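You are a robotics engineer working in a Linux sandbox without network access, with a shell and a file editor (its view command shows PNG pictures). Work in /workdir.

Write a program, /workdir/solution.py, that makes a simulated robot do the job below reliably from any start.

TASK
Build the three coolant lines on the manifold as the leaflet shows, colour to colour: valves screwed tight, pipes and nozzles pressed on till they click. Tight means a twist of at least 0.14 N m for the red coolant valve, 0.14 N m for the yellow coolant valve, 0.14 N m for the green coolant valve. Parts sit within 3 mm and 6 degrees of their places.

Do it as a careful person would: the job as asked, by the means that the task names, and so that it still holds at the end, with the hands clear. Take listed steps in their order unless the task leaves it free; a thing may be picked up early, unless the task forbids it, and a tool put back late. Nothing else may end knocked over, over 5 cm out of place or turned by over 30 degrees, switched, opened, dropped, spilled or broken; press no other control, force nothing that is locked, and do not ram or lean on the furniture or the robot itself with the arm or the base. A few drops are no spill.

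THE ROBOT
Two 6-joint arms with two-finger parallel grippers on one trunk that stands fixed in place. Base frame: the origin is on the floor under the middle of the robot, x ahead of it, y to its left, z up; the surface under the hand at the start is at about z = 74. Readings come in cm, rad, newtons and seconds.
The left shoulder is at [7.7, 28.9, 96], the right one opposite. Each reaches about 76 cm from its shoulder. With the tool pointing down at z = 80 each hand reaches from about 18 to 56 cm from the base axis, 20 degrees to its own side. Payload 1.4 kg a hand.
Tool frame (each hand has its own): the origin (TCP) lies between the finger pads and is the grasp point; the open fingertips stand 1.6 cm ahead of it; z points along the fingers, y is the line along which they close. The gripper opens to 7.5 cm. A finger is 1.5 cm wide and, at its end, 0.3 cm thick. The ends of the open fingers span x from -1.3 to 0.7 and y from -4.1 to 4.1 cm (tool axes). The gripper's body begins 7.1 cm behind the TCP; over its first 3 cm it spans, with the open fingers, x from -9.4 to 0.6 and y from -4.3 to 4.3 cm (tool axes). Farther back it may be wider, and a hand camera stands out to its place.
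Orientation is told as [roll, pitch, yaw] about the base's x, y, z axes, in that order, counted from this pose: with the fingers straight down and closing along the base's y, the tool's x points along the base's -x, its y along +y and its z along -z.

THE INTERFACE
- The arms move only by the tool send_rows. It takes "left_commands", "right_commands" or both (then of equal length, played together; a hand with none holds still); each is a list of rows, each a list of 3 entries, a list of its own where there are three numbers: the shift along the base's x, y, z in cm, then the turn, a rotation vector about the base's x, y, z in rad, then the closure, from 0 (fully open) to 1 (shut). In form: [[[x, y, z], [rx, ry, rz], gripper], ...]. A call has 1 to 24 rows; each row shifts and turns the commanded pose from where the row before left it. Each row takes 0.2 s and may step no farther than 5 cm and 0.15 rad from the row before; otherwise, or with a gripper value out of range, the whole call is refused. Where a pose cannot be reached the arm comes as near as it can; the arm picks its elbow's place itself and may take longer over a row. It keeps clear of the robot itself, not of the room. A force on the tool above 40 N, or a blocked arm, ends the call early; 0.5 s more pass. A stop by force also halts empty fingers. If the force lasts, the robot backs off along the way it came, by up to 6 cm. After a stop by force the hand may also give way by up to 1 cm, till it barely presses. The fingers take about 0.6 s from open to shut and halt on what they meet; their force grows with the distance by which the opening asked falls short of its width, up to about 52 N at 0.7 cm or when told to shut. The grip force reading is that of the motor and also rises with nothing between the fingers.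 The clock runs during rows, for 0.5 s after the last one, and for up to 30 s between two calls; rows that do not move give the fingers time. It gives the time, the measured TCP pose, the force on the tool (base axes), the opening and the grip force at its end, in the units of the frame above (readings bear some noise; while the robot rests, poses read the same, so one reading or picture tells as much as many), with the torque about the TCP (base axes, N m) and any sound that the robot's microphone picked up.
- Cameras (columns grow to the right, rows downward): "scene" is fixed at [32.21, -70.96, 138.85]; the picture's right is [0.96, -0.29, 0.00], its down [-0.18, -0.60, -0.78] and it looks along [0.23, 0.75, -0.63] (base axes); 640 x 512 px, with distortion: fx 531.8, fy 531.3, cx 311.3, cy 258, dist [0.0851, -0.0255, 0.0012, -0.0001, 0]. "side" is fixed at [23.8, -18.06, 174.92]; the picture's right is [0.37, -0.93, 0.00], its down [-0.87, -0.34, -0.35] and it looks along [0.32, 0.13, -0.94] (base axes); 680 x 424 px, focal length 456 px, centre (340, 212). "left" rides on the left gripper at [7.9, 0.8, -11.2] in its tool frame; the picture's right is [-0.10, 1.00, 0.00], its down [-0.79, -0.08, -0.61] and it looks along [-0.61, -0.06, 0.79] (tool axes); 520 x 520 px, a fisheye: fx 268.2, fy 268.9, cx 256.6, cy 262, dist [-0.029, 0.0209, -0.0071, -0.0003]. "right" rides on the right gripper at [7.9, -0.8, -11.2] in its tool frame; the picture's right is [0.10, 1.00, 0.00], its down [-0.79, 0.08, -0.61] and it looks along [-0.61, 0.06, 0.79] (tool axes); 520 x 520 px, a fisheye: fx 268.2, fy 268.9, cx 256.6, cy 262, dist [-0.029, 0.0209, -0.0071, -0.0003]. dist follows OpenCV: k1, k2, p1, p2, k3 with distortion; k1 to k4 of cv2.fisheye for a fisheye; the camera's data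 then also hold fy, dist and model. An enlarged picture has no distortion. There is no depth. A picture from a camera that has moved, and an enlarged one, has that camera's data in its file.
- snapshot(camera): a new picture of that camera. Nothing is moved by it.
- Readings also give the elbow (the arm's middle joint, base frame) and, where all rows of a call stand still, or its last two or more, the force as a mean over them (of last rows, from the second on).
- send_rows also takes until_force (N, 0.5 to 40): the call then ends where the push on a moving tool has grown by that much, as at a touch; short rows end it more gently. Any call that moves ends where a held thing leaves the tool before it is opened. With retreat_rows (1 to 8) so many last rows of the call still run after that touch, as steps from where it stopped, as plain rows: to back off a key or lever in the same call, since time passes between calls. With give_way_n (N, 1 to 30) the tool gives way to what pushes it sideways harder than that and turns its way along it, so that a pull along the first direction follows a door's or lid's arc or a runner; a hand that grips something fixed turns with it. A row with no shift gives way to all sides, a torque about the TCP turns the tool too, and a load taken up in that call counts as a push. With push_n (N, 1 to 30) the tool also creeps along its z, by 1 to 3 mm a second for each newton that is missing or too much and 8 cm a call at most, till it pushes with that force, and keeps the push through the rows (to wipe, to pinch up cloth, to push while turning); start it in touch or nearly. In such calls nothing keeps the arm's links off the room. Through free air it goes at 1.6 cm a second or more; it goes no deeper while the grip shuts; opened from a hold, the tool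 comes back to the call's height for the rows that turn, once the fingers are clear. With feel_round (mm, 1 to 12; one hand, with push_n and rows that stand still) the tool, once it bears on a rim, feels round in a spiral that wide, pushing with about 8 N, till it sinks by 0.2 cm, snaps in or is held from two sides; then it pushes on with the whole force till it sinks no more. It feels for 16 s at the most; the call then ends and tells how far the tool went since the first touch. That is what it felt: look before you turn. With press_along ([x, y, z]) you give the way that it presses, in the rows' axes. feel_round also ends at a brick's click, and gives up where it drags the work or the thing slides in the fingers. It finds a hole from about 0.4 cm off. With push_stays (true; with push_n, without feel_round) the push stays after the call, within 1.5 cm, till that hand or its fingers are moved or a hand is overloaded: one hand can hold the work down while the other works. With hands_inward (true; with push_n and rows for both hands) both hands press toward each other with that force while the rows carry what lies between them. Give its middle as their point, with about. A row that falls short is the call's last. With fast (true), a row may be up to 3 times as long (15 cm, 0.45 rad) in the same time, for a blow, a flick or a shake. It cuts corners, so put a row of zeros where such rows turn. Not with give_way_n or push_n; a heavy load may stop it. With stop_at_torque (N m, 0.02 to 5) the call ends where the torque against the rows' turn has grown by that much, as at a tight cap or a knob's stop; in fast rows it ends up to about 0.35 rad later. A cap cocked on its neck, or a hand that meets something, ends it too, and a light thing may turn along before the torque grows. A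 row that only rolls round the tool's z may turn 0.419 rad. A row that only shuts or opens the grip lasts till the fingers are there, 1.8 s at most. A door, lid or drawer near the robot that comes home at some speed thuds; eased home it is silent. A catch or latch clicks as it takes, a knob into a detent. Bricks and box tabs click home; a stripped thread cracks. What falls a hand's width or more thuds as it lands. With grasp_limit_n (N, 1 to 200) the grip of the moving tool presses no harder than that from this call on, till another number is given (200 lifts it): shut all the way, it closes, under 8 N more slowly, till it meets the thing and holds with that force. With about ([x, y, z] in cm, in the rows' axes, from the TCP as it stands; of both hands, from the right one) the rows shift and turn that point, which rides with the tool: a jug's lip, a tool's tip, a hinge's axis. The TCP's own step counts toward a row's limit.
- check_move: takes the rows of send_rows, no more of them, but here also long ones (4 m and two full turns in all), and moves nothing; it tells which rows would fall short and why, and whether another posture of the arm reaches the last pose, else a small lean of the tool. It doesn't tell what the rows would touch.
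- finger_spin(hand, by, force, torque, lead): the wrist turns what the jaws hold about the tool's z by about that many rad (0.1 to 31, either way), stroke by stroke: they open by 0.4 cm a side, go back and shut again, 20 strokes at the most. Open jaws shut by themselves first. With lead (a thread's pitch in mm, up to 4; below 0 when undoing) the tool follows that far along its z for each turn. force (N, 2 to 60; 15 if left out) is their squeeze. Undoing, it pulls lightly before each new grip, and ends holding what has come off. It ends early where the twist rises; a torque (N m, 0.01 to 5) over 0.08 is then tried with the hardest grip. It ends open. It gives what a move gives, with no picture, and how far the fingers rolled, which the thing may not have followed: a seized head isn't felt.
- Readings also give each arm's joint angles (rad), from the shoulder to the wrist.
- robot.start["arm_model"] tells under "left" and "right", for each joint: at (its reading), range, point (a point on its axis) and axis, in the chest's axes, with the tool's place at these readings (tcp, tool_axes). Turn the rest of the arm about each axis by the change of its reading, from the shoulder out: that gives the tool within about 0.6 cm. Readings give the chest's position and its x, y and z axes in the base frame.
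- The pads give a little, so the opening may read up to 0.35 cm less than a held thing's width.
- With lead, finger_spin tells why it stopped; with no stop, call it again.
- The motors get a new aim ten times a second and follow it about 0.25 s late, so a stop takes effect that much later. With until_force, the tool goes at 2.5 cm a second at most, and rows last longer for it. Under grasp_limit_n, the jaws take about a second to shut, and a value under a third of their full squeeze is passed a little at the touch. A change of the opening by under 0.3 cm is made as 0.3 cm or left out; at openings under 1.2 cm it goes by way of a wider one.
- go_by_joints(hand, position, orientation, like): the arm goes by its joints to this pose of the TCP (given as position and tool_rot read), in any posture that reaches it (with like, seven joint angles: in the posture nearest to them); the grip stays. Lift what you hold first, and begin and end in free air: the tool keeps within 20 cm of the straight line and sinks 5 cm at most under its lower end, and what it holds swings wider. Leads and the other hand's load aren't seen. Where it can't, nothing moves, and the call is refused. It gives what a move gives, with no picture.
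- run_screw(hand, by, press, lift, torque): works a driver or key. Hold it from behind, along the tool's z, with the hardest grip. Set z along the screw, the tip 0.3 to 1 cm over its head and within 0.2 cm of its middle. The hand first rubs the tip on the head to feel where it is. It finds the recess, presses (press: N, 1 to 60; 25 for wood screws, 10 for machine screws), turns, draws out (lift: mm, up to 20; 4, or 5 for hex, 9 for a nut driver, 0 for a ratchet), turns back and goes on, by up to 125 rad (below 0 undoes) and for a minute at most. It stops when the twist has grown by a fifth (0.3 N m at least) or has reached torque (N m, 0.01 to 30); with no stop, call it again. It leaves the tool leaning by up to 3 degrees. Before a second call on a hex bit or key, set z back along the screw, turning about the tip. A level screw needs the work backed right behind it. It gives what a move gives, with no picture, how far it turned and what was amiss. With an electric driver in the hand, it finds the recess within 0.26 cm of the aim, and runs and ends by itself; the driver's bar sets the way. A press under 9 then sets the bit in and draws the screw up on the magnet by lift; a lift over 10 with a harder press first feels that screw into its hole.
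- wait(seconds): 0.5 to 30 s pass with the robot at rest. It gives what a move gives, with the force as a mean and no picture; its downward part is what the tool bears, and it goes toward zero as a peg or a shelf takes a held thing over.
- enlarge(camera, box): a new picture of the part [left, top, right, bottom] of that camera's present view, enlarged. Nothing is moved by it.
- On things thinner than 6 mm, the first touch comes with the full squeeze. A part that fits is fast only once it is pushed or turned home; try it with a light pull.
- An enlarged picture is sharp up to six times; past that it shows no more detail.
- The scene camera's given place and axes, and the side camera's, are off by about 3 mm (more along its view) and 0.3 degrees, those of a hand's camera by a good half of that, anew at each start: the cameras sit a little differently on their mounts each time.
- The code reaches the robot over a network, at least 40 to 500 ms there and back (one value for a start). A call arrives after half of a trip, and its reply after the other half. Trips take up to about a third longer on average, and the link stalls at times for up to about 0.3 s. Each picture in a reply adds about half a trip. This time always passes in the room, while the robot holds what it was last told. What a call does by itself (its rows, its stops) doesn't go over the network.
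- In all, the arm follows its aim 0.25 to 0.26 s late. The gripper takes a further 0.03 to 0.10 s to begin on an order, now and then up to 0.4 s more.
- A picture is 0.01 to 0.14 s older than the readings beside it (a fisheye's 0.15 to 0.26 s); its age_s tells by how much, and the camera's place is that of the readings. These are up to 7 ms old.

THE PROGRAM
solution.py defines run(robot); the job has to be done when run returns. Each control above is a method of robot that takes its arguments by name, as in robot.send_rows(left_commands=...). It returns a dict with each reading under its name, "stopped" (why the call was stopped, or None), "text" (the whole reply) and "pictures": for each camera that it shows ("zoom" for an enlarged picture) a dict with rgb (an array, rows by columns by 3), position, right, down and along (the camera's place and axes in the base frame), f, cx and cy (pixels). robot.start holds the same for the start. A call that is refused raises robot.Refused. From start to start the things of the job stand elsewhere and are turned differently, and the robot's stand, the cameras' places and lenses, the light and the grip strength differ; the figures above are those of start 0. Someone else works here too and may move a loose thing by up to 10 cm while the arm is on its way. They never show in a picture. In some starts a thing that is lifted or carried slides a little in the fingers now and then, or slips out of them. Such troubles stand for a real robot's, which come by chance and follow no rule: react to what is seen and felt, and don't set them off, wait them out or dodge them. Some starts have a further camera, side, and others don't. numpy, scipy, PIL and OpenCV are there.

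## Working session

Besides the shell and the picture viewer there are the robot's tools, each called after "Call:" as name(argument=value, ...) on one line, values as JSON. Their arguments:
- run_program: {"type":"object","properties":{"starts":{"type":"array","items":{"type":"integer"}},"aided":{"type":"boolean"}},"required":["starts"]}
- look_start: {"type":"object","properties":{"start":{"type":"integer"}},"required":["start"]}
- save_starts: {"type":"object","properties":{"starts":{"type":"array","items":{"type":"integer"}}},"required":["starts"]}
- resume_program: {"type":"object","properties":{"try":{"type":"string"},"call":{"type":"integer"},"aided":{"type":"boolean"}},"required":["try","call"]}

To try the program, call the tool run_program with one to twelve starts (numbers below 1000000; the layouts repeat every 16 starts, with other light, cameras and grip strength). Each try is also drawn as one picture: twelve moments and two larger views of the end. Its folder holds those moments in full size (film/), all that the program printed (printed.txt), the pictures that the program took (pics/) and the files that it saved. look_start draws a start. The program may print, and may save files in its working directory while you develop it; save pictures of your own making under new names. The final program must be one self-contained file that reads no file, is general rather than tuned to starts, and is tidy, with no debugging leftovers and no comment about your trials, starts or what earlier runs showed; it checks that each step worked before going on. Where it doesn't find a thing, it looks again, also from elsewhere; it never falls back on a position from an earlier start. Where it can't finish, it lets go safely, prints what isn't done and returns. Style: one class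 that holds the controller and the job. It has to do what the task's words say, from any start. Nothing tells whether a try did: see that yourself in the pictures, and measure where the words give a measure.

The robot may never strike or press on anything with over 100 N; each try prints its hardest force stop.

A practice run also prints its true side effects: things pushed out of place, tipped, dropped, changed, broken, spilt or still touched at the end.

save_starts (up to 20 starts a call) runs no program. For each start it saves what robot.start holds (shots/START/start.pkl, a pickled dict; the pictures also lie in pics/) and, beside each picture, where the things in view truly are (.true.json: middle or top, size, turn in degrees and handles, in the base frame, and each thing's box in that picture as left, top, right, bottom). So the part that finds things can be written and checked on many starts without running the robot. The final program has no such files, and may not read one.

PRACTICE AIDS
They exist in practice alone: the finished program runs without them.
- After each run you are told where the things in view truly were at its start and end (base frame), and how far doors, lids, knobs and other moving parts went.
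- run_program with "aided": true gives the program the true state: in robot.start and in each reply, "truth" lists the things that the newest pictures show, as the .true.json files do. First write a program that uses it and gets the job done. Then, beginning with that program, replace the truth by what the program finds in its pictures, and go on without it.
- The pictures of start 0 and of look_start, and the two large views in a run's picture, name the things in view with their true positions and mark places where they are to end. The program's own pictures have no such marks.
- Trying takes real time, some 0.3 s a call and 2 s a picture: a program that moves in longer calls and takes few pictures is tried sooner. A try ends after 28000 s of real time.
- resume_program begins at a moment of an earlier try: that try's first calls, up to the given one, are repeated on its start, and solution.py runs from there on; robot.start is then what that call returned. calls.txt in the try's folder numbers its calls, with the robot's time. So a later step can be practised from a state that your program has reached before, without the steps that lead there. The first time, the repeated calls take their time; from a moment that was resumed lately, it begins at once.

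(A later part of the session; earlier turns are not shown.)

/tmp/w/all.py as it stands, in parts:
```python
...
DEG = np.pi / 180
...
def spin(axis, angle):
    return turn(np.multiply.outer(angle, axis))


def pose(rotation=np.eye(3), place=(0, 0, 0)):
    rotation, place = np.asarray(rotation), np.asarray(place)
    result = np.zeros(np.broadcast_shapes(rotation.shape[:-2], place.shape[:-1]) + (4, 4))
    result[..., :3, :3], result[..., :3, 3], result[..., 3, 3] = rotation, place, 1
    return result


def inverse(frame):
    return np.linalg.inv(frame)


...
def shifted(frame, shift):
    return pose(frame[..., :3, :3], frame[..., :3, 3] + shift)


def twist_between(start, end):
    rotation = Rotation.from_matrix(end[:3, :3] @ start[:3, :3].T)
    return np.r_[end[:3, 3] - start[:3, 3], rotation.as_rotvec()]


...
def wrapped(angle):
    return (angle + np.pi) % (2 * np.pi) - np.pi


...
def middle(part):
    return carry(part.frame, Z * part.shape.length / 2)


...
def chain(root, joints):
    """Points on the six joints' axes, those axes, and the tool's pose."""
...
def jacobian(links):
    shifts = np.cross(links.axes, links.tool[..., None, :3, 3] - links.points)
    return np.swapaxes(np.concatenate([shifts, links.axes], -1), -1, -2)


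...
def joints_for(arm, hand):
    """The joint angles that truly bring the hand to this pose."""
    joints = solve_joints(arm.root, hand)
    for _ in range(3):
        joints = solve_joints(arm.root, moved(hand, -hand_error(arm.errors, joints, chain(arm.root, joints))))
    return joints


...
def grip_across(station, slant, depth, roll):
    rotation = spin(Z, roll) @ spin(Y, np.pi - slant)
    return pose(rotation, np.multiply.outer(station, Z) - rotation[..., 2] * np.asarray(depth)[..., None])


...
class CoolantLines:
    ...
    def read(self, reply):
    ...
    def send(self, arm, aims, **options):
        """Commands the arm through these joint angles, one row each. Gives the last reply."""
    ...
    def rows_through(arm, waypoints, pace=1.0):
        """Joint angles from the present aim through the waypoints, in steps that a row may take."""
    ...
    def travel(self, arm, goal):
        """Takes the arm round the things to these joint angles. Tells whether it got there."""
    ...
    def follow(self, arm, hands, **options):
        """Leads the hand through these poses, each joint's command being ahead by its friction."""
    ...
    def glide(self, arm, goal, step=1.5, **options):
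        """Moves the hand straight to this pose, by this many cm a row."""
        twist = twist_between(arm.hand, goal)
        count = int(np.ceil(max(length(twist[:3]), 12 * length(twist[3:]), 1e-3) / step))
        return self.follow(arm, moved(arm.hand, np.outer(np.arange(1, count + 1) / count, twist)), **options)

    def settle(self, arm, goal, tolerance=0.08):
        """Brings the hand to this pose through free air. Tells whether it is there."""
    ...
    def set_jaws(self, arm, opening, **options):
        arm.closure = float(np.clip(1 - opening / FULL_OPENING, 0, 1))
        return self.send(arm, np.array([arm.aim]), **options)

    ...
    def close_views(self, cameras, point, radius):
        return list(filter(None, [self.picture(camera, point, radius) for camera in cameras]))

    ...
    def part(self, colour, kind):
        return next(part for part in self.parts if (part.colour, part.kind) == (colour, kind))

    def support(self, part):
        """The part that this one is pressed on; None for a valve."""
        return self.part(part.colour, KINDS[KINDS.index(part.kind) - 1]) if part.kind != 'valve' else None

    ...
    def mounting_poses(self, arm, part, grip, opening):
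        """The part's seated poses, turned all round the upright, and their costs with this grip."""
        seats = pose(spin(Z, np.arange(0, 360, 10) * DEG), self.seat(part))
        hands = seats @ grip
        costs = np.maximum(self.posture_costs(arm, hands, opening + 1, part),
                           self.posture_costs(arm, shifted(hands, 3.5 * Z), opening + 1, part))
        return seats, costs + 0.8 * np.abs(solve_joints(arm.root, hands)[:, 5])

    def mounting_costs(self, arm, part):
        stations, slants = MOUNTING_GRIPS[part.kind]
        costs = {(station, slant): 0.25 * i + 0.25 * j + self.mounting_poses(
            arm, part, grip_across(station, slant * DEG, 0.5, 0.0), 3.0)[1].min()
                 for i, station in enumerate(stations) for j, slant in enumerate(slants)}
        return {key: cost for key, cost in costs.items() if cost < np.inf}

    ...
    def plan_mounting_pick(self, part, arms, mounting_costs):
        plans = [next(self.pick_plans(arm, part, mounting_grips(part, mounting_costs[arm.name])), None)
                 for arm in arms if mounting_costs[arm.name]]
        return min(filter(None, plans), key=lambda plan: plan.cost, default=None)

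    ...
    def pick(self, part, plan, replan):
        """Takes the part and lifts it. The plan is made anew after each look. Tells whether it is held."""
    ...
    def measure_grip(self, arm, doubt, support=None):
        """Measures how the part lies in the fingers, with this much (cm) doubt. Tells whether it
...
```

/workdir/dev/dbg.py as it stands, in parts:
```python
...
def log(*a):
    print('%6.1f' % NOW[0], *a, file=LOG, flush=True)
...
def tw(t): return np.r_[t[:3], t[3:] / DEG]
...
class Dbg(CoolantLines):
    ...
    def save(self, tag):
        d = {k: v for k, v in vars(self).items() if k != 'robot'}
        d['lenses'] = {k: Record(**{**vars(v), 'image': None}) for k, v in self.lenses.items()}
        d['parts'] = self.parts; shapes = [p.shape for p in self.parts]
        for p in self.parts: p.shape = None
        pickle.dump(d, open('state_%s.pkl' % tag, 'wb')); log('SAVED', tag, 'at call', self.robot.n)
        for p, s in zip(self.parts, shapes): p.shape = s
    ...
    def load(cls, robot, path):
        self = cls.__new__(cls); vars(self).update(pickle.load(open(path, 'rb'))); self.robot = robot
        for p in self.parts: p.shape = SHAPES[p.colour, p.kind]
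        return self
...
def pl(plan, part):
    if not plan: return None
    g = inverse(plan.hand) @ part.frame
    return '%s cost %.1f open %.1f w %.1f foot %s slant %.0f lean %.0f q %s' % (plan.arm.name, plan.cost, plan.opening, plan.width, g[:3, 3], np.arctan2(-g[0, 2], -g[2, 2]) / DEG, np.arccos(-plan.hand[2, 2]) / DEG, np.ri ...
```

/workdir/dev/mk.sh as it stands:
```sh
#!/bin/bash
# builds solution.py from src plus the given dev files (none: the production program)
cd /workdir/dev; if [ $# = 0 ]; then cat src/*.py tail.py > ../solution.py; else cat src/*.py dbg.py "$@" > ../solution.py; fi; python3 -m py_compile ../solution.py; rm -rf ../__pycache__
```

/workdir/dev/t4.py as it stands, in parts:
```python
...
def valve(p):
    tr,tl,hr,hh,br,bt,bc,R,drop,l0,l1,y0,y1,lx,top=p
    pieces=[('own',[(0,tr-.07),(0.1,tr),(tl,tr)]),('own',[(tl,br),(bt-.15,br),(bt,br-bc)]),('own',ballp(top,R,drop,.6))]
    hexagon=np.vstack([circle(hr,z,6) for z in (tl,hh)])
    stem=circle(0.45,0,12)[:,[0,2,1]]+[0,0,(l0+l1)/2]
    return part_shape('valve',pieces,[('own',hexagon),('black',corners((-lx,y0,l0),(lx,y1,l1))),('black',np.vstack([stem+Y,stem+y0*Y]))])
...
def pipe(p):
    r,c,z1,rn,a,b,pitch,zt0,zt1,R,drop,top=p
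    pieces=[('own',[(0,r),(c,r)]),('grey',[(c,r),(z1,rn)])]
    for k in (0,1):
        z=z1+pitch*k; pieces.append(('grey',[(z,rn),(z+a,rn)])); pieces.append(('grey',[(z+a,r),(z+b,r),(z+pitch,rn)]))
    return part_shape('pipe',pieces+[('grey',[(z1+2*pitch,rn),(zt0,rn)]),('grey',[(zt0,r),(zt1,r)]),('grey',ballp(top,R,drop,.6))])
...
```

Call:
resume_program(try="014_start2", call=291, aided=true)

```text
start 2: the program ran to its end; ended at 540 s after 69 calls; force stops 0; side effects: coolant valve green is still touched; picture: runs/015_start2/film.png
truly, at the start (base frame, cm): red coolant valve middle [46.0, 13.0, 75.2], turned 141.0 degrees; short jointed pipe middle [58.6, -22.0, 75.2], turned -162.0 degrees; red needle nozzle middle [57.5, -15.4, 74.9], turned -58.0 degrees; yellow coolant valve middle [52.7, 6.3, 75.6], turned 133.0 degrees; long jointed pipe middle [52.5, -27.4, 81.1], turned -90.0 degrees; yellow wide nozzle middle [39.7, 20.0, 75.1], turned -32.0 degrees; green coolant valve middle [40.3, -2.2, 75.2], turned 10.0 degrees; medium jointed pipe middle [52.5, -34.0, 80.1], turned -90.0 degrees; green shower nozzle middle [61.2, 22.4, 75.4], turned 179.0 degrees
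truly, at the end (base frame, cm): red coolant valve middle [46.0, 13.0, 75.2], turned 141.0 degrees; short jointed pipe middle [58.6, -22.0, 75.2], turned -162.0 degrees; red needle nozzle middle [57.5, -15.4, 74.9], turned -58.0 degrees; yellow coolant valve middle [52.7, 6.3, 75.6], turned 133.0 degrees; long jointed pipe middle [52.5, -27.4, 81.1], turned -90.0 degrees; yellow wide nozzle middle [39.7, 20.0, 75.1], turned -32.0 degrees; green coolant valve middle [49.9, -14.7, 79.9], turned -160.0 degrees; medium jointed pipe middle [52.5, -34.0, 80.1], turned -90.0 degrees; green shower nozzle middle [61.2, 22.4, 75.4], turned 179.0 degrees; leaflet middle [76.6, 0.9, 87.3], turned -87.0 degrees
```

```bash
cd /workdir; grep -v "measure right" runs/015_start2/log.txt | cut -c1-420 | sed 's/ \+/ /g'
```

```text
 462.0 settle True 4 [-0.03 0.02 -0.06 -0.05 -0.03 0.09]
 463.4 shut hyaw 108.3 lag [-0.53 0.77 -0.9 0.63 -0.47 -0.44] load [-0.47 -0.13 0.01 -0.08 -0.06 0.01] Tz 0.012 3.17 58.2 (-163.0, [49.9, -14.7, 79.9])
 465.9 a 1 hyaw 108.4 lag [-0.6 -0.52 0.2 -0.24 -0.7 -1.18] load [ 1.52 1.61 0.83 -0.2 0.14 -0.12] Tz -0.132 3.17 57.7 (-163.0, [49.9, -14.7, 79.9])
 468.4 a 2 hyaw 109.7 lag [-0.63 0.86 -0.97 0.75 -0.77 -1.68] load [-1.85 0.91 0.33 -0.15 -0.05 -0.22] Tz -0.217 3.17 57.9 (-162.0, [49.9, -14.7, 79.9])
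 470.9 a 3 hyaw 110.9 lag [-0.65 1.01 -1.35 1. -0.79 -1.95] load [-2.51 1.15 1.69 -0.11 -0.07 -0.23] Tz -0.226 3.17 58.5 (-161.0, [49.9, -14.7, 79.9])
 473.4 a 4 hyaw 112.0 lag [-0.7 1.06 -1.52 1.01 -0.88 -2.08] load [-3.61 0.94 0.76 -0.22 -0.33 -0.25] Tz -0.241 3.17 57.3 (-160.0, [49.9, -14.7, 79.9])
 475.9 a 6 hyaw 114.4 lag [-0.73 1.01 -1.4 0.6 -0.85 -1.86] load [-3.44 1.14 0.47 -0.18 -0.22 -0.21] Tz -0.203 3.17 58.0 (-157.0, [49.9, -14.7, 79.9])
 478.3 a 8 hyaw 116.3 lag [-0.79 1. 0.52 -0.67 -0.91 -1.68] load [-1.99 1.66 5.87 -0.28 -0.06 -0.17] Tz -0.171 3.17 58.1 (-156.0, [49.8, -14.7, 79.9])
 480.8 a 11 hyaw 118.9 lag [-0.9 1.14 -0.86 -0.61 -1.18 -1.86] load [-3.22 0.39 2.1 -0.12 -0.06 -0.21] Tz -0.202 3.17 58.1 (-153.0, [49.8, -14.7, 79.9])
 483.3 a 15 hyaw 123.6 lag [-0.93 1.34 -1.32 0.71 -1.12 -1.43] load [-2.3 0.63 2.11 -0.19 -0. -0.11] Tz -0.107 3.17 57.9 (-149.0, [49.8, -14.7, 79.9])
 485.7 a 20 hyaw 128.5 lag [-0.87 1.44 -1.48 0.51 -0.98 -0.94] load [-3.67 0.82 1.05 -0.2 -0.17 -0.06] Tz -0.057 3.17 58.3 (-143.0, [49.8, -14.7, 79.9])
 488.2 a 25 hyaw 133.1 lag [-0.88 1.42 -1.36 -0.02 -1.15 -0.83] load [-4.5 0.15 2.05 -0.22 -0.35 -0.03] Tz -0.025 3.17 57.8 (-139.0, [49.7, -14.7, 79.9])
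 490.8 a 30 hyaw 138.3 lag [-0.83 1.58 -1.72 0.51 -1.17 -0.6 ] load [-2.73 1.05 1.5 -0.32 -0.18 0.01] Tz 0.007 3.17 57.9 (-134.0, [49.7, -14.8, 79.9])
 493.2 a 25 hyaw 133.1 lag [ 0.12 -0.29 -0.25 0.25 0.33 0.19] load [ 2.21 -0.32 0.41 0.02 0.19 0.07] Tz 0.065 3.17 57.7 (-139.0, [49.7, -14.7, 79.9])
 495.7 a 20 hyaw 129.1 lag [ 0.01 0.8 -0.7 -0.68 0.54 0.98] load [-2.7 -0.97 2.96 -0.09 -0.32 -0.01] Tz 0.005 3.17 57.9 (-143.0, [49.8, -14.7, 79.9])
 498.1 a 15 hyaw 123.3 lag [ 0.04 -0.46 0.19 -0.58 0.24 1.01] load [ 1.31 -0.58 0.7 0.02 0.11 0.18] Tz 0.178 3.17 58.1 (-149.0, [49.8, -14.7, 79.9])
 500.6 a 10 hyaw 118.6 lag [ 0.04 0.75 -0.63 -0.85 0.06 1.29] load [-1.29 -0.86 2.01 -0.05 -0.07 0.09] Tz 0.100 3.17 58.0 (-153.0, [49.8, -14.7, 79.9])
 503.0 a 7 hyaw 115.6 lag [-0.17 0.75 -0.58 -1.25 0.34 1.52] load [-1.41 0.1 2.25 -0.32 -0.09 0.15] Tz 0.156 3.17 58.0 (-156.0, [49.8, -14.7, 79.9])
 505.5 a 4 hyaw 113.1 lag [-0.28 0.73 0.63 -1.59 0.53 2.34] load [-0.45 -0. 4.41 -0.2 0.06 0.22] Tz 0.222 3.17 57.8 (-158.0, [49.9, -14.7, 79.9])
 508.0 a 2 hyaw 109.8 lag [-0.02 0.97 0.15 -1.2 0.06 1.85] load [-0.17 -0.42 3.48 -0.19 0.06 0.19] Tz 0.193 3.17 57.8 (-162.0, [49.9, -14.7, 79.9])
 510.4 a 0 hyaw 108.6 lag [-0.41 1.15 -1.04 0.85 0.43 2.18] load [-0.82 -0.24 1.12 -0.19 0.02 0.22] Tz 0.225 3.17 58.0 (-163.0, [49.9, -14.7, 79.9])
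 512.8 a -2 hyaw 107.7 lag [-0.44 1.01 -0.76 0.25 0.99 3.59] load [-1.99 -0.57 1.5 -0.38 -0.07 0.43] Tz 0.441 3.17 58.4 (-163.0, [49.9, -14.7, 79.9])
 515.2 a -4 hyaw 106.4 lag [ 0.22 -0.57 0.38 -0.46 1.88 5.72] load [ 3.06 -1.93 -0.2 0.01 0.22 0.94] Tz 0.933 3.17 58.0 (-163.0, [49.9, -14.7, 79.9])
 517.7 a -6 hyaw 101.0 lag [-0.03 0.76 -0.8 0.82 1.16 4.34] load [ 0.81 -1.81 0.12 0.02 0.1 0.67] Tz 0.670 3.17 58.0 (-163.0, [49.9, -14.7, 79.9])
 520.2 a -8 hyaw 99.9 lag [-0.37 0.87 -1.16 1.39 1.18 3.92] load [-0.43 -0.44 -0.08 -0.21 -0.13 0.57] Tz 0.573 3.17 58.0 (-163.0, [49.9, -14.7, 79.9])
 522.6 a -10 hyaw 98.3 lag [ 0.13 0.82 -1.13 1.49 1.22 3.91] load [ 0.66 -2.39 -0.22 0.13 0.04 0.6 ] Tz 0.601 3.17 58.1 (-163.0, [49.9, -14.7, 79.9])
 525.1 a -12 hyaw 96.2 lag [ 0.03 0.75 -1.11 1.72 1.36 3.78] load [ 0.37 -1.32 0.07 -0.05 0.05 0.55] Tz 0.550 3.17 58.1 (-163.0, [49.9, -14.7, 79.9])
 527.6 a -14 hyaw 93.9 lag [-0.06 0.49 -0.74 1.58 1.35 3.37] load [-0.16 -0.7 0.42 -0.09 -0.09 0.48] Tz 0.482 3.13 58.4 (-163.0, [49.9, -14.7, 79.9])
 530.0 a -17 hyaw 90.4 lag [ 0.12 0.38 -0.77 2.07 0.95 2.6 ] load [ 1.96 -0.2 0.11 -0.12 0.02 0.4 ] Tz 0.389 3.1 57.8 (-163.0, [49.9, -14.7, 79.9])
 532.4 a -20 hyaw 87.6 lag [-0.05 0.37 -1.04 2.97 0.39 1.99] load [ 2.06 0.06 0.04 -0.15 -0. 0.28] Tz 0.267 3.06 58.3 (-163.0, [49.9, -14.7, 79.9])
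 534.9 a -23 hyaw 84.9 lag [-0.12 0.41 -0.83 3.35 0.18 1.75] load [ 1.15 -0.02 0.11 -0.21 -0.05 0.15] Tz 0.143 3.02 57.5 (-163.0, [49.9, -14.7, 79.9])
 537.3 a -26 hyaw 81.0 lag [ 0.37 0.31 -0.9 4.02 -0.85 1.44] load [ 2.61 -1.01 0.27 -0.1 -0.05 0.09] Tz 0.086 2.23 57.8 (-157.0, [49.8, -14.7, 79.9])
 539.7 a -30 hyaw 77.4 lag [ 0.56 0.49 -0.71 4.27 -0.64 1.51] load [ 2.3 -1.63 0.04 -0.03 -0.06 0.13] Tz 0.125 2.23 57.8 (-160.0, [49.9, -14.7, 79.9])
```

```bash
cd /workdir/dev; cat > x8.py <<'EOF'
@guarded
def run(robot):
    job = Dbg.load(robot, '/workdir/runs/014_start2/state_t5.pkl'); arm = job.arms['right']; job.read(robot.start); part = job.part('green', 'valve')
    data = []
    grip = grip_across(3.5, 30 * DEG, 0.3, 0.0)
    def hand(a, off=0): return part.frame @ pose(spin(Z, a * DEG), off * Y) @ grip
    a0 = min((0, 180), key=lambda a: abs(wrapped(np.arctan2(hand(a)[1, 1], hand(a)[0, 1]) - 100 * DEG)))
    now = (np.arctan2(arm.hand[1, 1], arm.hand[0, 1]) - np.arctan2(hand(a0)[1, 1], hand(a0)[0, 1])) / DEG
    job.follow(arm, [hand(a0 + a) for a in np.linspace(now, 0, 20)])
    job.settle(arm, hand(a0, .43)); r = job.set_jaws(arm, 0, grasp_limit_n=200)
    q0 = arm.motors.copy(); h0 = arm.hand
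    K = np.array([80, 80, 80, 10, 10, 10.])
    J = jacobian(chain(arm.root, q0)) * np.r_[.01, .01, .01, 1, 1, 1][:, None]
    for w in ([0, 0, -10], [0, 0, -20], [0, 0, -28], [0, 0, 0], [0, 0, 10], [0, 0, 0], [8, 0, 0], [16, 0, 0], [-8, 0, 0], [-16, 0, 0], [0, 8, 0], [0, 14, 0], [0, -8, 0], [0, -14, 0], [0, 0, 0]):
        q = q0 + J.T @ np.r_[w, 0, 0, 0] / K
        r = job.send(arm, np.vstack([np.linspace(arm.aim, q, 5)[1:], [q] * 4]))
        tau = (jacobian(chain(arm.root, arm.motors)) * np.r_[.01, .01, .01, 1, 1, 1][:, None]).T @ arm.load
        data.append((arm.aim - arm.motors, tau, arm.load, arm.motors - q0))
        log(w, 'load', arm.load, 'lag', (arm.aim - arm.motors) / DEG, 'tau', tau, 'moved', tw(twist_between(h0, arm.hand)))
    pickle.dump(data, open('k.pkl', 'wb'))
EOF
./mk.sh x8.py
```

```text
(no output)
```

Call:
resume_program(try="014_start2", call=291)

```text
start 2: the program ran to its end; ended at 501 s after 22 calls; force stops 0; side effects: coolant valve green is still touched; picture: runs/016_start2/film.png
truly, at the start (base frame, cm): red coolant valve middle [46.0, 13.0, 75.2], turned 141.0 degrees; short jointed pipe middle [58.6, -22.0, 75.2], turned -162.0 degrees; red needle nozzle middle [57.5, -15.4, 74.9], turned -58.0 degrees; yellow coolant valve middle [52.7, 6.3, 75.6], turned 133.0 degrees; long jointed pipe middle [52.5, -27.4, 81.1], turned -90.0 degrees; yellow wide nozzle middle [39.7, 20.0, 75.1], turned -32.0 degrees; green coolant valve middle [40.3, -2.2, 75.2], turned 10.0 degrees; medium jointed pipe middle [52.5, -34.0, 80.1], turned -90.0 degrees; green shower nozzle middle [61.2, 22.4, 75.4], turned 179.0 degrees
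truly, at the end (base frame, cm): red coolant valve middle [46.0, 13.0, 75.2], turned 141.0 degrees; short jointed pipe middle [58.6, -22.0, 75.2], turned -162.0 degrees; red needle nozzle middle [57.5, -15.4, 74.9], turned -58.0 degrees; yellow coolant valve middle [52.7, 6.3, 75.6], turned 133.0 degrees; long jointed pipe middle [52.5, -27.4, 81.1], turned -90.0 degrees; yellow wide nozzle middle [39.7, 20.0, 75.1], turned -32.0 degrees; green coolant valve middle [49.9, -14.7, 79.9], turned -163.0 degrees; medium jointed pipe middle [52.5, -34.0, 80.1], turned -90.0 degrees; green shower nozzle middle [61.2, 22.4, 75.4], turned 179.0 degrees; leaflet middle [76.6, 0.9, 87.3], turned -87.0 degrees
```

```bash
cd /workdir; cut -c1-420 runs/016_start2/log.txt | sed 's/ \+/ /g'
```

```text
 462.5 settle False 5 [ 0.31 0.13 0.32 0.24 -0.41 0.01]
 466.2 [0, 0, -10] load [ 1.07 0.43 10.81 -0.1 0.09 0.09] lag [-0.26 3.01 1.95 4.86 -0.06 -0.11] tau [ 0.11 -4.85 -3.47 -1.04 -0.01 -0.1 ] moved [-0.12 0.16 -0.15 -0.1 0.14 0.18]
 468.6 [0, 0, -20] load [ 1.63 -0.47 18.94 0.26 0.17 0.24] lag [-0.37 6.04 3.78 9.3 0.16 0.05] tau [-0.22 -8.46 -5.9 -1.75 -0.24 -0.09] moved [-0.51 0.14 -0.45 -0.34 0.9 0.57]
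 471.1 [0, 0, -28] load [ 1.66 -0. 24.43 0.2 0.01 0.05] lag [-0.29 7.91 5.13 13.2 0.23 -0.02] tau [ -0.21 -10.95 -7.53 -2.27 -0.13 0.04] moved [-0.86 -0.06 -1.12 -0.64 1.82 0.44]
 473.5 [0, 0, 0] load [-1.07 -0.81 3.16 0.1 0. 0.06] lag [-0.29 0.09 -0.14 0.17 -0.12 -0. ] tau [-0.13 -1.24 -0.49 -0.01 -0.05 -0.02] moved [-0.07 0.2 0. -0.04 -0.11 0.31]
 475.9 [0, 0, 10] load [-0.43 -0.6 -6.38 0.03 0.04 0.05] lag [-0.17 -2.87 -2.2 -4.53 -0.21 0.04] tau [-0.15 2.96 2.15 0.72 0.02 -0.04] moved [ 0.05 0.08 0.14 0.02 -0.33 0.14]
 478.3 [0, 0, 0] load [ 0.56 -0.22 1.94 0.04 0.1 0.1 ] lag [-0.24 0.17 -0.32 0.38 -0.15 -0.05] tau [-0.08 -0.85 -0.66 -0.19 -0.05 -0.07] moved [-0.05 0.14 0. 0. -0.23 0.17]
 480.8 [8, 0, 0] load [-5.51 -1.39 -0.83 0.24 0.3 0.21] lag [-0.92 -0.66 -2.19 -9.26 2.1 -0.57] tau [ 0.46 1.43 2.54 1.57 -0.48 0.01] moved [ 0.13 -0.03 0.03 -0.12 -0.5 -0.06]
 483.7 call 15 send_rows STOP stopped in row 8 (right hand): the arm was blocked; the commanded pose is now the measured one ['stops so far: 1', 'stopped in row 8 (right hand): the arm was blocked; the commanded pose is now the measured one']
 483.7 [16, 0, 0] load [-13.33 -1.16 -0.83 -0.01 -0.22 0.03] lag [0. 0. 0. 0. 0. 0.] tau [ 1.61 2.13 4.83 2.84 -0.51 0.07] moved [-0.09 0.04 -0.06 0.23 0.17 0.24]
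 486.1 call 16 send_rows ['stops so far: 1']
 486.1 [-8, 0, 0] load [ 6.31 0.76 1.12 0.02 -0.18 -0.1 ] lag [ 0.57 0.92 1.78 9.47 -2.11 0.77] tau [-0.78 -1.62 -2.8 -1.69 0.33 0. ] moved [-0.25 0.03 -0.04 0.12 0.52 0.44]
 489.1 call 17 send_rows STOP stopped in row 8 (right hand): the arm was blocked; the commanded pose is now the measured one ['stops so far: 2', 'stopped in row 8 (right hand): the arm was blocked; the commanded pose is now the measured one']
 489.1 [-16, 0, 0] load [13.6 1.24 0.17 -0.03 0.26 -0.1 ] lag [0. 0. 0. 0. 0. 0.] tau [-1.72 -1.83 -4.68 -2.79 0.59 -0.03] moved [ 0.04 0.03 0.06 0.09 -0.34 0.17]
 491.6 call 18 send_rows ['stops so far: 2']
 491.6 [0, 8, 0] load [ 0.06 -6.9 -2.41 -0.19 -0.06 -0.04] lag [ 2.02 -0.11 -0.95 -3.08 -6.6 1.74] tau [-3.06 1.43 1.57 0.74 1.28 -0.36] moved [-0.1 0.28 0.02 0.55 -0.01 0.42]
 494.0 call 19 send_rows ['stops so far: 2']
 494.0 [0, 14, 0] load [ 0.4 -12.09 -1.58 -0.3 0.01 -0.11] lag [ 3.69 -0.35 -1.38 -5.61 -11.77 3.04] tau [-5.45 1.39 1.98 1.11 2.2 -0.56] moved [-0.09 0.54 0.05 0.83 -0.08 0.62]
 496.4 call 20 send_rows ['stops so far: 2']
 496.4 [0, -8, 0] load [ 0.13 5.93 0.08 0.23 -0.06 0.06] lag [-2.29 0.29 0.51 3.52 6.74 -1.77] tau [ 2.63 -0.49 -0.93 -0.62 -1.13 0.29] moved [ 0.03 -0.25 -0.07 -0.28 0. -0.24]
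 498.9 call 21 send_rows ['stops so far: 2']
 498.9 [0, -14, 0] load [ 0.01 11.48 -0.11 0.29 -0.01 0.05] lag [-3.96 0.52 1.04 5.74 11.92 -3.08] tau [ 5.06 -0.63 -1.46 -0.96 -2.07 0.57] moved [-0.04 -0.53 -0.1 -0.64 0.28 -0.43]
 501.3 call 22 send_rows ['stops so far: 2']
 501.3 [0, 0, 0] load [-0.39 -0.01 0.31 -0.03 -0.1 -0.01] lag [-0.19 0.1 -0.09 -0.01 0.16 -0.02] tau [ 0.05 -0.17 -0.04 -0.03 0.04 -0.02] moved [-0.1 0.17 0.01 0.2 0.11 0.32]
```

```bash
cd /workdir/dev; cat > xc.py <<'EOF'
K = np.array([80, 80, 80, 10, 10, 10.])
def lead_for(arm, force, point):
    links = chain(arm.root, arm.joints)
    return np.sum(np.cross(point - links.points, force) * links.axes, 1) / 100 / K
def fetch(job, part):
    mc = {n: job.mounting_costs(a, part) for n, a in job.arms.items()}; log(mc)
    plan = job.plan_mounting_pick(part, job.arms.values(), mc); log(pl(plan, part))
    def replan(arm):
        p = job.plan_mounting_pick(part, [arm], mc); log(pl(p, part)); return p
    log('picked', job.pick(part, plan, replan)); arm = plan.arm
    seats, costs = job.mounting_poses(arm, part, inverse(arm.grip), arm.opening); log(costs)
    seat = seats[np.argmin(costs)]; job.goal = seat
    log(job.travel(arm, joints_for(arm, shifted(seat, 3.5 * Z) @ inverse(arm.grip))))
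    for h in (3.0, 1.8):
        job.settle(arm, shifted(seat, h * Z) @ inverse(arm.grip), .15)
        job.measure_grip(arm, 0.4, job.support(part))
    return arm
def press_test(job, arm, forces):
    part = arm.held; seat = job.goal
    def st(tag): log(tag, 'foot', part.frame[:3, 3] - seat[:3, 3], 'tilt', part.frame[:2, 2] / DEG, 'lag', (arm.aim - arm.motors) / DEG, 'load', arm.load, arm.opening)
    job.settle(arm, shifted(seat, 1.6 * Z) @ inverse(arm.grip), .12); st('hover')
    job.glide(arm, shifted(seat, 0.9 * Z) @ inverse(arm.grip), .3); st('down')
    for f in forces:
        q = arm.joints + lead_for(arm, -f * Z, part.frame[:3, 3])
        job.send(arm, np.vstack([job.rows_through(arm, [q], .5), [q] * 3])); st('press %d' % f)
        if f in (4, 0): job.measure_grip(arm, .3, job.support(part)); st('seen')
EOF
cat > x9.py <<'EOF'
@guarded
def run(robot):
    job = Dbg.load(robot, '/workdir/runs/014_start2/state_t5.pkl'); arm = job.arms['right']; job.read(robot.start); valve = job.part('green', 'valve')
    valve.mounted = True
    job.glide(arm, shifted(arm.hand, 5 * Z))
    arm = fetch(job, job.part('green', 'pipe')); job.save('hover')
    press_test(job, arm, (4, 7, 10, 13, 16, 19, 22, 0))
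    job.save('pressed')
EOF
./mk.sh xc.py x9.py
```

```text
(no output)
```

Call:
resume_program(try="014_start2", call=291)

```text
start 2: the program ran to its end; ended at 532 s after 65 calls; force stops 0; side effects: coolant pipe green is still touched; picture: runs/017_start2/film.png
truly, at the start (base frame, cm): red coolant valve middle [46.0, 13.0, 75.2], turned 141.0 degrees; short jointed pipe middle [58.6, -22.0, 75.2], turned -162.0 degrees; red needle nozzle middle [57.5, -15.4, 74.9], turned -58.0 degrees; yellow coolant valve middle [52.7, 6.3, 75.6], turned 133.0 degrees; long jointed pipe middle [52.5, -27.4, 81.1], turned -90.0 degrees; yellow wide nozzle middle [39.7, 20.0, 75.1], turned -32.0 degrees; green coolant valve middle [40.3, -2.2, 75.2], turned 10.0 degrees; medium jointed pipe middle [52.5, -34.0, 80.1], turned -90.0 degrees; green shower nozzle middle [61.2, 22.4, 75.4], turned 179.0 degrees
truly, at the end (base frame, cm): red coolant valve middle [46.0, 13.0, 75.2], turned 141.0 degrees; short jointed pipe middle [58.6, -22.0, 75.2], turned -162.0 degrees; red needle nozzle middle [57.5, -15.4, 74.9], turned -58.0 degrees; yellow coolant valve middle [52.7, 6.3, 75.6], turned 133.0 degrees; long jointed pipe middle [52.5, -27.4, 81.1], turned -90.0 degrees; yellow wide nozzle middle [39.7, 20.0, 75.1], turned -32.0 degrees; green coolant valve middle [49.9, -14.7, 79.9], turned -163.0 degrees; medium jointed pipe middle [50.0, -15.0, 86.8], turned -102.0 degrees; green shower nozzle middle [61.2, 22.4, 75.4], turned 179.0 degrees; leaflet middle [76.6, 0.9, 87.3], turned -87.0 degrees
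```

```bash
cd /workdir; cut -c1-320 runs/017_start2/log.txt | sed 's/ \+/ /g; s/np.float64//g'
```

```text
 454.1 {'right': {(4.85, 70): (0.004448128321315433), (4.85, 62): (0.2558187338221362), (4.85, 78): (0.5921344454631882), (4.85, 55): (0.7567860198013022), (4.85, 86): (1.2996849571079268), (2.85, 70): (0.25444808861638046), (2.85, 62): (0.5058186819
 454.1 right cost 0.6 open 4.1 w 2.3 foot [4.28 0. 2.48] slant 62 lean 62 q [-13. 35. 132. -47. -24. -13.]
 461.1 measure right ['right'] True fix 53.0 0.91 hand [ 0.03 0.02 -0.12 0.48 0.19 -0.17] []
 461.1 check_place True green pipe [ 2.44 -26.53 6.27] head -15 slope 90 sc 0.78
 461.1 right cost 0.6 open 4.1 w 2.3 foot [4.28 0. 2.48] slant 62 lean 62 q [ -6. 34. 135. -52. -2. -1.]
 468.4 settle True 3 [ 0. -0.01 0.07 0.01 -0.19 0.3 ]
 468.4 measure right ['right'] False fix 13.0 0.52 hand [-0.01 0.03 -0.07 0.06 -0. 0.01] []
 468.4 check_place True green pipe [ 2.44 -26.53 6.34] head 1 slope 90 sc 0.76
 468.4 right cost 0.6 open 4.1 w 2.3 foot [4.28 0. 2.48] slant 62 lean 62 q [-17. 35. 127. -37. -39. -25.]
 479.6 settle False 5 [ 0.52 -0.28 0.43 -0.45 -0.52 0.38]
 485.3 measure right ['right', 'right', 'side', 'scene'] True fix 112.0 0.94 hand [ 0.08 -0.05 -0.05 0.14 -0.03 0.09] [('green', 'pipe', (422.0), (0.71))]
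 485.3 grip True open 2.2 foot [4.7 0.03 2.23] slant 62.4 skew -0.9 foot at [ 2.18 -26.53 4.31] tilt [ 1.22 -1.04]
 485.3 picked True
 485.3 [0.1 0.2 0.31 0.44 0.62 0.85 inf inf inf inf inf inf inf inf inf inf inf inf inf inf inf inf inf inf inf inf inf 1.97 1.13 0.84 0.61 0.43 0.29 0.18 0.08 0.01]
 490.9 True
 491.9 settle True 1 [ 0.05 -0.09 0.08 0.1 -0.24 -0.05]
 491.9 measure right ['right', 'right', 'side', 'scene'] True fix 297.0 0.92 hand [ 0.05 -0.08 0.04 0.01 0.13 -0.05] [('green', 'pipe', (507.0), (0.76)), ('green', 'valve', (320.0), (0.76))]
 491.9 grip True open 2.16 foot [4.68 0.01 2.28] slant 62.4 skew -0.7 foot at [ 0.02 -7.46 10.46] tilt [0.22 0.32]
 499.0 settle True 4 [-0.04 0.08 0.1 -0.09 -0.27 -0.05]
 499.0 measure right ['right', 'right', 'side', 'scene'] True fix 304.0 0.91 hand [-0.03 -0.02 -0.04 -0.05 0.26 -0.01] [('green', 'pipe', (468.0), (0.71)), ('green', 'valve', (314.0), (0.77))]
 499.0 grip True open 2.16 foot [ 4.68 -0.01 2.28] slant 62.4 skew -0.5 foot at [ 0.02 -7.58 9.2 ] tilt [0.25 0.04]
 499.0 SAVED hover at call 44
 505.9 settle True 4 [-0.02 0.04 0.05 0.01 -0.29 0.18]
 505.9 hover foot [-0.01 -0.04 1.55] tilt [0.29 0.01] lag [-0.78 -0.91 -1.15 0.63 -1.34 -0.81] load [-0. 0.3 -1.4 0. -0.05 -0.03] 2.2
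 507.3 down foot [ 0. -0.05 0.81] tilt [-0.18 -0.08] lag [-0.72 0.54 0.26 0.13 -1.3 -0.81] load [ 0.3 -0.3 1. 0.02 -0.02 -0.01] 2.2
 509.2 press 4 foot [-0.11 0.17 0.69] tilt [-0.13 -0.12] lag [-0.16 1.02 0.84 4.45 0.09 -0.02] load [ 2.47 0.81 1.14 0.08 -0.17 -0.02] 2.2
 509.2 measure right ['right', 'right', 'side', 'scene'] True fix 314.0 0.9 hand [ 0.06 -0.2 -0.03 0.04 -0.1 -0.24] [('green', 'pipe', (448.0), (0.68)), ('green', 'valve', (313.0), (0.82))]
 509.2 grip True open 2.2 foot [ 4.69 -0.02 2.27] slant 62.4 skew -0.4 foot at [-0.08 -7.38 8.2 ] tilt [-0.17 0.01]
 509.2 seen foot [-0.1 0.11 0.68] tilt [-0.17 0.01] lag [-0.16 1.02 0.84 4.45 0.09 -0.02] load [ 2.47 0.81 1.14 0.08 -0.17 -0.02] 2.2
 513.1 press 7 foot [-0.21 0.1 0.22] tilt [0.17 0.23] lag [-0.11 1.44 1.61 7.73 -0.32 -0.09] load [ 5.32 1.14 1.94 0.08 -0.22 0.01] 2.16
 515.0 press 10 foot [-0.34 0.13 -0.07] tilt [0.35 0.39] lag [-0.1 2.69 2.24 10.77 -0.2 0. ] load [ 3.22 0.24 6.74 0.01 -0.1 0.04] 2.16
 517.3 call 57 send_rows STOP stopped in row 5 (right hand): the arm was blocked; the commanded pose is now the measured one ['stops so far: 1', 'stopped in row 5 (right hand): the arm was blocked; the commanded pose is now the measured one']
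 517.3 press 13 foot [0.03 0.01 0.29] tilt [-0.69 0.39] lag [0. 0. 0. 0. 0. 0.] load [ 1.6 -0.46 11.24 0. 0. 0.02] 2.16
 520.6 call 58 send_rows STOP stopped in row 10 (right hand): the arm was blocked; the commanded pose is now the measured one ['heard: snap', 'stops so far: 2', 'stopped in row 10 (right hand): the arm was blocked; the commanded pose is now the measured one']
 520.6 press 16 foot [ 0.02 -0.02 0.11] tilt [-0.56 0.17] lag [0. 0. 0. 0. 0. 0.] load [ 0.69 -0.49 15.86 0.05 0.25 0.04] 2.16
 524.1 call 59 send_rows STOP stopped in row 11 (right hand): the arm was blocked; the commanded pose is now the measured one ['stops so far: 3', 'stopped in row 11 (right hand): the arm was blocked; the commanded pose is now the measured one']
 524.1 press 19 foot [0.01 0.05 0.07] tilt [-0.72 -0.06] lag [0. 0. 0. 0. 0. 0.] load [-2.61 -1.69 19.5 0.03 0.29 0.02] 2.16
 528.0 call 60 send_rows STOP stopped in row 13 (right hand): the arm was blocked; the commanded pose is now the measured one ['stops so far: 4', 'stopped in row 13 (right hand): the arm was blocked; the commanded pose is now the measured one']
 528.0 press 22 foot [0.08 0.13 0.09] tilt [-0.53 -0.5 ] lag [0. 0. 0. 0. 0. 0.] load [-7.35 -3.11 26.79 -0.04 0.21 0.06] 2.16
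 529.6 call 61 send_rows ['stops so far: 4']
 529.6 press 0 foot [ 0.02 0.08 -0.01] tilt [-0.07 -0.31] lag [ 0.06 -0.04 0.24 -0.65 0.23 0.13] load [-3.87 -1.65 4.05 0.06 0.02 0.03] 2.16
 529.6 measure right ['right', 'right', 'side', 'scene'] True fix 314.0 0.88 hand [ 0.02 -0.09 0.03 0.09 -0.01 -0.1 ] [('green', 'pipe', (438.0), (0.66)), ('green', 'valve', (277.0), (0.82))]
 529.6 grip True open 2.16 foot [ 4.72 -0.05 2.24] slant 62.8 skew -0.1 foot at [ 0.01 -7.45 7.5 ] tilt [0.23 0.03]
 529.6 seen foot [-0.01 0.03 -0.02] tilt [0.23 0.03] lag [ 0.06 -0.04 0.24 -0.65 0.23 0.13] load [-3.87 -1.65 4.05 0.06 0.02 0.03] 2.16
 529.6 SAVED pressed at call 65
```

```bash
cd /workdir/dev; cat >> xc.py <<'EOF'
def press2(job, arm, forces):
    part = arm.held; seat = job.goal
    def st(tag): log(tag, 'foot', part.frame[:3, 3] - seat[:3, 3], 'tilt', part.frame[:2, 2] / DEG, 'lag', (arm.aim - arm.motors) / DEG, 'load', arm.load, arm.opening)
    job.settle(arm, shifted(seat, 1.6 * Z) @ inverse(arm.grip), .15); st('hover')
    job.glide(arm, shifted(seat, 0.1 * Z) @ inverse(arm.grip), .3); st('down')
    job.measure_grip(arm, .3, job.support(part)); st('seen')
    for f in forces:
        q0 = arm.aim; q = q0 + lead_for(arm, -f * Z, part.frame[:3, 3])
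        up = job.rows_through(arm, [q])
        r = job.send(arm, np.vstack([up, [q] * 2, up[-2::-1], [q0] * 2])); st('press %d' % f); log({k: v for k, v in r.items() if not k.startswith(('left', 'right', 'chest', 'text'))})
        job.measure_grip(arm, .3, job.support(part)); st('seen'); log('support tilt', job.support(part).frame[:2, 2] / DEG)
        if 'heard' in r['text']: break
EOF
cat > x10.py <<'EOF'
@guarded
def run(robot):
    job = Dbg.load(robot, '/workdir/runs/017_start2/state_pressed.pkl'); arm = job.arms['right']; job.read(robot.start); pipe = arm.held
    pipe.mounted = True; pipe.holder = None; arm.held = None
    job.set_jaws(arm, 4.5)
    job.glide(arm, shifted(arm.hand, -5 * arm.hand[:3, 2]))
    part = job.part('red', 'nozzle'); job.support = lambda p: pipe if p is part else None
    arm = fetch(job, part); del job.support; job.save('hover'); job.support = lambda p: pipe if p is part else None
    press2(job, arm, (8, 11, 14, 17, 20, 24))
    del job.support; job.save('pressed')
    part.mounted = True; part.holder = None; arm.held = None
    job.set_jaws(arm, 4.5)
    job.glide(arm, shifted(arm.hand, -5 * arm.hand[:3, 2]))
    job.close_views(['right', 'scene', 'side'], middle(pipe), 12)
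EOF
./mk.sh xc.py x10.py; tail -1 ../runs/017_start2/calls.txt
```

```text
356 531.4 s enlarge
```

Call:
resume_program(try="017_start2", call=356)

```text
start 2: the program ran to its end; ended at 632 s after 92 calls; force stops 0; side effects: none; picture: runs/018_start2/film.png
truly, at the start (base frame, cm): red coolant valve middle [46.0, 13.0, 75.2], turned 141.0 degrees; short jointed pipe middle [58.6, -22.0, 75.2], turned -162.0 degrees; red needle nozzle middle [57.5, -15.4, 74.9], turned -58.0 degrees; yellow coolant valve middle [52.7, 6.3, 75.6], turned 133.0 degrees; long jointed pipe middle [52.5, -27.4, 81.1], turned -90.0 degrees; yellow wide nozzle middle [39.7, 20.0, 75.1], turned -32.0 degrees; green coolant valve middle [40.3, -2.2, 75.2], turned 10.0 degrees; medium jointed pipe middle [52.5, -34.0, 80.1], turned -90.0 degrees; green shower nozzle middle [61.2, 22.4, 75.4], turned 179.0 degrees
truly, at the end (base frame, cm): red coolant valve middle [46.0, 13.0, 75.2], turned 141.0 degrees; short jointed pipe middle [58.8, -21.5, 75.2], turned 108.0 degrees; red needle nozzle middle [56.6, -19.4, 74.9], turned 150.0 degrees; yellow coolant valve middle [52.7, 6.3, 75.6], turned 133.0 degrees; long jointed pipe middle [52.5, -27.4, 81.1], turned -90.0 degrees; yellow wide nozzle middle [39.7, 20.0, 75.1], turned -32.0 degrees; green coolant valve middle [49.9, -14.7, 79.9], turned -163.0 degrees; medium jointed pipe middle [50.0, -15.0, 86.8], turned -102.0 degrees; green shower nozzle middle [61.2, 22.4, 75.4], turned 179.0 degrees; leaflet middle [76.6, 0.9, 87.3], turned -87.0 degrees
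```

```bash
cd /workdir; cut -c1-320 runs/018_start2/log.txt | sed 's/ \+/ /g; s/np.float64//g' | grep -v "measure right"
```

```text
 533.2 call 1 send_rows ["right hand out of reach, approached as far as the arm can: row 1 (row 1: the arm can't take that pose from this posture; short by 0.0 cm and 0.052 rad)", 'stops so far: 4']
 534.8 call 2 send_rows ['stops so far: 4']
 534.8 {'right': {(0.8, 80): (0.14263434973311592), (0.8, 72): (0.4183657130909345), (0.8, 88): (0.7065954260323837), (0.8, 64): (0.9239744718567472)}, 'left': {}}
 534.8 right cost 2.5 open 4.2 w 2.4 foot [0.8 0. 0.98] slant 88 lean 14 q [ 9. 70. 47. 55. -14. 61.]
 540.3 call 3 send_rows ['stops so far: 4']
 541.9 call 4 send_rows ['stops so far: 4']
 541.9 check_place True red nozzle [ 7.55 -7.9 1.04] head -58 slope -14 sc 0.78
 541.9 right cost 3.6 open 4.2 w 2.4 foot [ 0.8 -0. 0.73] slant 88 lean 20 q [ 7. 73. 44. 57. -21. 67.]
 545.8 call 9 send_rows ['stops so far: 4']
 547.0 call 10 send_rows ['stops so far: 4']
 548.0 call 11 send_rows ['stops so far: 4']
 549.0 call 12 send_rows ['stops so far: 4']
 549.0 settle True 3 [ 0.08 -0.02 0.09 -0. -0.34 -0.27]
 549.0 check_place True red nozzle [ 7.54 -7.9 1.02] head -58 slope -14 sc 0.75
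 549.0 right cost 3.6 open 4.2 w 2.4 foot [0.8 0. 0.73] slant 88 lean 20 q [ 7. 73. 44. 57. -20. 67.]
 553.0 call 17 send_rows ['stops so far: 4']
 554.1 call 18 send_rows ['stops so far: 4']
 555.3 call 19 send_rows ['stops so far: 4']
 556.3 call 20 send_rows ['stops so far: 4']
 557.4 call 21 send_rows ['stops so far: 4']
 558.5 call 22 send_rows ['stops so far: 4']
 558.5 settle False 5 [ 0.56 0.12 1.6 -0.74 0.15 0.44]
 559.8 call 23 send_rows ['stops so far: 4']
 560.8 call 24 send_rows ['stops so far: 4']
 562.0 call 25 send_rows ['stops so far: 4']
 563.8 call 26 send_rows ['stops so far: 4']
 563.8 grip True open 2.27 foot [ 0.79 -0.03 1. ] slant 88.1 skew -0.8 foot at [ 6.21 -5.81 6.18] tilt [ 29.54 -47.34]
 563.8 picked True
 563.8 [1.25 1.33 1.29 1.13 0.87 0.49 0.91 inf inf inf inf inf inf inf inf inf inf inf inf inf inf inf inf inf inf inf inf inf inf inf inf 1.8 0.73 0.36 0.77 1.06]
 571.4 call 31 send_rows ['stops so far: 4']
 571.4 True
 572.5 call 32 send_rows ['stops so far: 4']
 573.7 call 33 send_rows ['stops so far: 4']
 574.7 call 34 send_rows ['stops so far: 4']
 574.7 settle True 3 [-0.01 0.02 -0.09 -0.34 0.16 0.08]
 574.7 grip True open 2.27 foot [ 0.8 -0.03 0.88] slant 89.9 skew -0.8 foot at [-0.05 -7.46 19.99] tilt [ 1.48 -1.03]
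 578.5 call 39 send_rows ['stops so far: 4']
 579.5 call 40 send_rows ['stops so far: 4']
 580.5 call 41 send_rows ['stops so far: 4']
 581.7 call 42 send_rows ['stops so far: 4']
 582.7 call 43 send_rows ['stops so far: 4']
 582.7 settle True 5 [ 0.01 -0.12 -0.22 -0.97 0.9 -0.21]
 582.7 grip True open 2.27 foot [ 0.84 -0.05 0.83] slant 89.8 skew -0.6 foot at [ 0.01 -7.35 18.88] tilt [-0.89 -0.71]
 582.7 SAVED hover at call 47
 586.2 call 48 send_rows ['stops so far: 4']
 587.5 call 49 send_rows ['stops so far: 4']
 588.5 call 50 send_rows ['stops so far: 4']
 589.5 call 51 send_rows ['stops so far: 4']
 590.5 call 52 send_rows ['stops so far: 4']
 590.5 settle False 5 [-0.23 -0.53 0.36 -1.2 0.66 0.19]
 590.5 hover foot [0.24 0.55 1.24] tilt [-0.66 -1.2 ] lag [-0.9 -0.8 -1.48 3.55 -1.08 -0.6 ] load [-1.3 0.19 3. -0.02 0.03 -0.02] 2.27
 592.3 call 53 send_rows ['stops so far: 4']
 592.3 down foot [0.25 0.58 1.28] tilt [-4.82 -4.25] lag [-1. -0.17 -0.17 7. -0.01 -1.25] load [-1. 1.1 5.5 -0.03 0.07 -0.05] 2.27
 592.3 grip True open 2.27 foot [ 0.85 -0.05 0.82] slant 89.5 skew -0.4 foot at [ 0.3 -6.9 18.16] tilt [-5.07 -4.01]
 592.3 seen foot [0.24 0.58 1.26] tilt [-5.07 -4.01] lag [-1. -0.17 -0.17 7. -0.01 -1.25] load [-1. 1.1 5.5 -0.03 0.07 -0.05] 2.27
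 597.1 call 58 send_rows ['stops so far: 4']
 597.1 press 8 foot [0.25 0.56 1.23] tilt [-5.05 -3.56] lag [-0.97 -0.38 -0.19 7.5 0.15 -0.6 ] load [-1. 0.9 5.3 -0.06 0.02 0.01] 2.27
 597.1 {'stopped': None, 'time_s': 597.1, 'stops so far': 4, 'pictures': {}}
 597.1 grip True open 2.27 foot [ 0.86 -0.06 0.81] slant 89.5 skew -0.3 foot at [ 0.3 -6.92 18.12] tilt [-5. -3.47]
 597.1 seen foot [0.24 0.56 1.23] tilt [-5. -3.47] lag [-0.97 -0.38 -0.19 7.5 0.15 -0.6 ] load [-1. 0.9 5.3 -0.06 0.02 0.01] 2.27
 597.1 support tilt [ 0.52 -0.24]
 602.4 call 63 send_rows ['stops so far: 4']
 602.4 press 11 foot [0.27 0.55 1.25] tilt [-5.48 -3.74] lag [-0.93 -0.74 -0.23 8.59 0.19 -0.46] load [-1.7 -0.01 5.7 -0.02 0.02 -0. ] 2.27
 602.4 {'stopped': None, 'time_s': 602.4, 'stops so far': 4, 'pictures': {}}
 602.4 grip True open 2.27 foot [ 0.86 -0.06 0.8 ] slant 89.5 skew -0.3 foot at [ 0.33 -6.93 18.15] tilt [-5.46 -3.7 ]
 602.4 seen foot [0.27 0.55 1.25] tilt [-5.46 -3.7 ] lag [-0.93 -0.74 -0.23 8.59 0.19 -0.46] load [-1.7 -0.01 5.7 -0.02 0.02 -0. ] 2.27
 602.4 support tilt [ 0.56 -0.2 ]
 607.6 call 68 send_rows ['stops so far: 4']
 607.6 press 14 foot [0.34 0.52 1.23] tilt [-5.47 -3.57] lag [-0.82 -0.89 -0.13 8.72 0.31 -0.29] load [-0.7 0.5 5.3 -0.04 0.06 -0.03] 2.27
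 607.6 {'stopped': None, 'time_s': 607.6, 'stops so far': 4, 'pictures': {}}
 607.6 grip True open 2.27 foot [ 0.86 -0.06 0.8 ] slant 89.9 skew -0.1 foot at [ 0.39 -6.97 18.13] tilt [-5.08 -3.55]
 607.6 seen foot [0.33 0.51 1.24] tilt [-5.08 -3.55] lag [-0.82 -0.89 -0.13 8.72 0.31 -0.29] load [-0.7 0.5 5.3 -0.04 0.06 -0.03] 2.27
 607.6 support tilt [ 0.51 -0.23]
 613.4 call 73 send_rows ['stops so far: 4']
 613.4 press 17 foot [0.37 0.49 1.22] tilt [-4.94 -3.33] lag [-0.77 -0.89 -0.05 8.51 0.37 -0.17] load [-0.7 0.8 4.9 -0.08 0.06 0.01] 2.27
 613.4 {'stopped': None, 'time_s': 613.4, 'stops so far': 4, 'pictures': {}}
 613.4 grip True open 2.27 foot [ 0.85 -0.07 0.8 ] slant 90.0 skew -0.0 foot at [ 0.43 -6.99 18.11] tilt [-4.81 -3.27]
 613.4 seen foot [0.37 0.49 1.22] tilt [-4.81 -3.27] lag [-0.77 -0.89 -0.05 8.51 0.37 -0.17] load [-0.7 0.8 4.9 -0.08 0.06 0.01] 2.27
 613.4 support tilt [ 0.51 -0.21]
 619.1 call 78 send_rows ['stops so far: 4']
 619.1 press 20 foot [0.37 0.47 1.21] tilt [-4.76 -3.26] lag [-0.77 -0.87 -0. 8.37 0.25 -0.19] load [-0.3 -0.1 6.3 -0.04 0.03 0.01] 2.27
 619.1 {'stopped': None, 'time_s': 619.1, 'stops so far': 4, 'pictures': {}}
 619.1 grip True open 2.27 foot [ 0.85 -0.07 0.78] slant 90.5 skew 0.1 foot at [ 0.41 -7.02 18.11] tilt [-4.26 -3.26]
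 619.1 seen foot [0.35 0.47 1.21] tilt [-4.26 -3.26] lag [-0.77 -0.87 -0. 8.37 0.25 -0.19] load [-0.3 -0.1 6.3 -0.04 0.03 0.01] 2.27
 619.1 support tilt [ 0.4 -0.22]
 625.2 call 83 send_rows ['stops so far: 4']
 625.2 press 24 foot [0.39 0.45 1.17] tilt [-4.02 -2.99] lag [-0.69 -0.81 0.05 7.98 0.39 -0.11] load [ 0.2 0.3 5.1 -0.04 -0. -0.02] 2.27
 625.2 {'stopped': None, 'time_s': 625.2, 'stops so far': 4, 'pictures': {}}
 625.2 grip True open 2.27 foot [ 0.84 -0.08 0.77] slant 91.7 skew 0.5 foot at [ 0.43 -7.03 18.08] tilt [-2.75 -3.05]
 625.2 seen foot [0.37 0.45 1.18] tilt [-2.75 -3.05] lag [-0.69 -0.81 0.05 7.98 0.39 -0.11] load [ 0.2 0.3 5.1 -0.04 -0. -0.02] 2.27
 625.2 support tilt [ 0.41 -0.25]
 625.2 SAVED pressed at call 87
 629.2 call 88 send_rows ['stops so far: 4']
 630.8 call 89 send_rows ['stops so far: 4']
```

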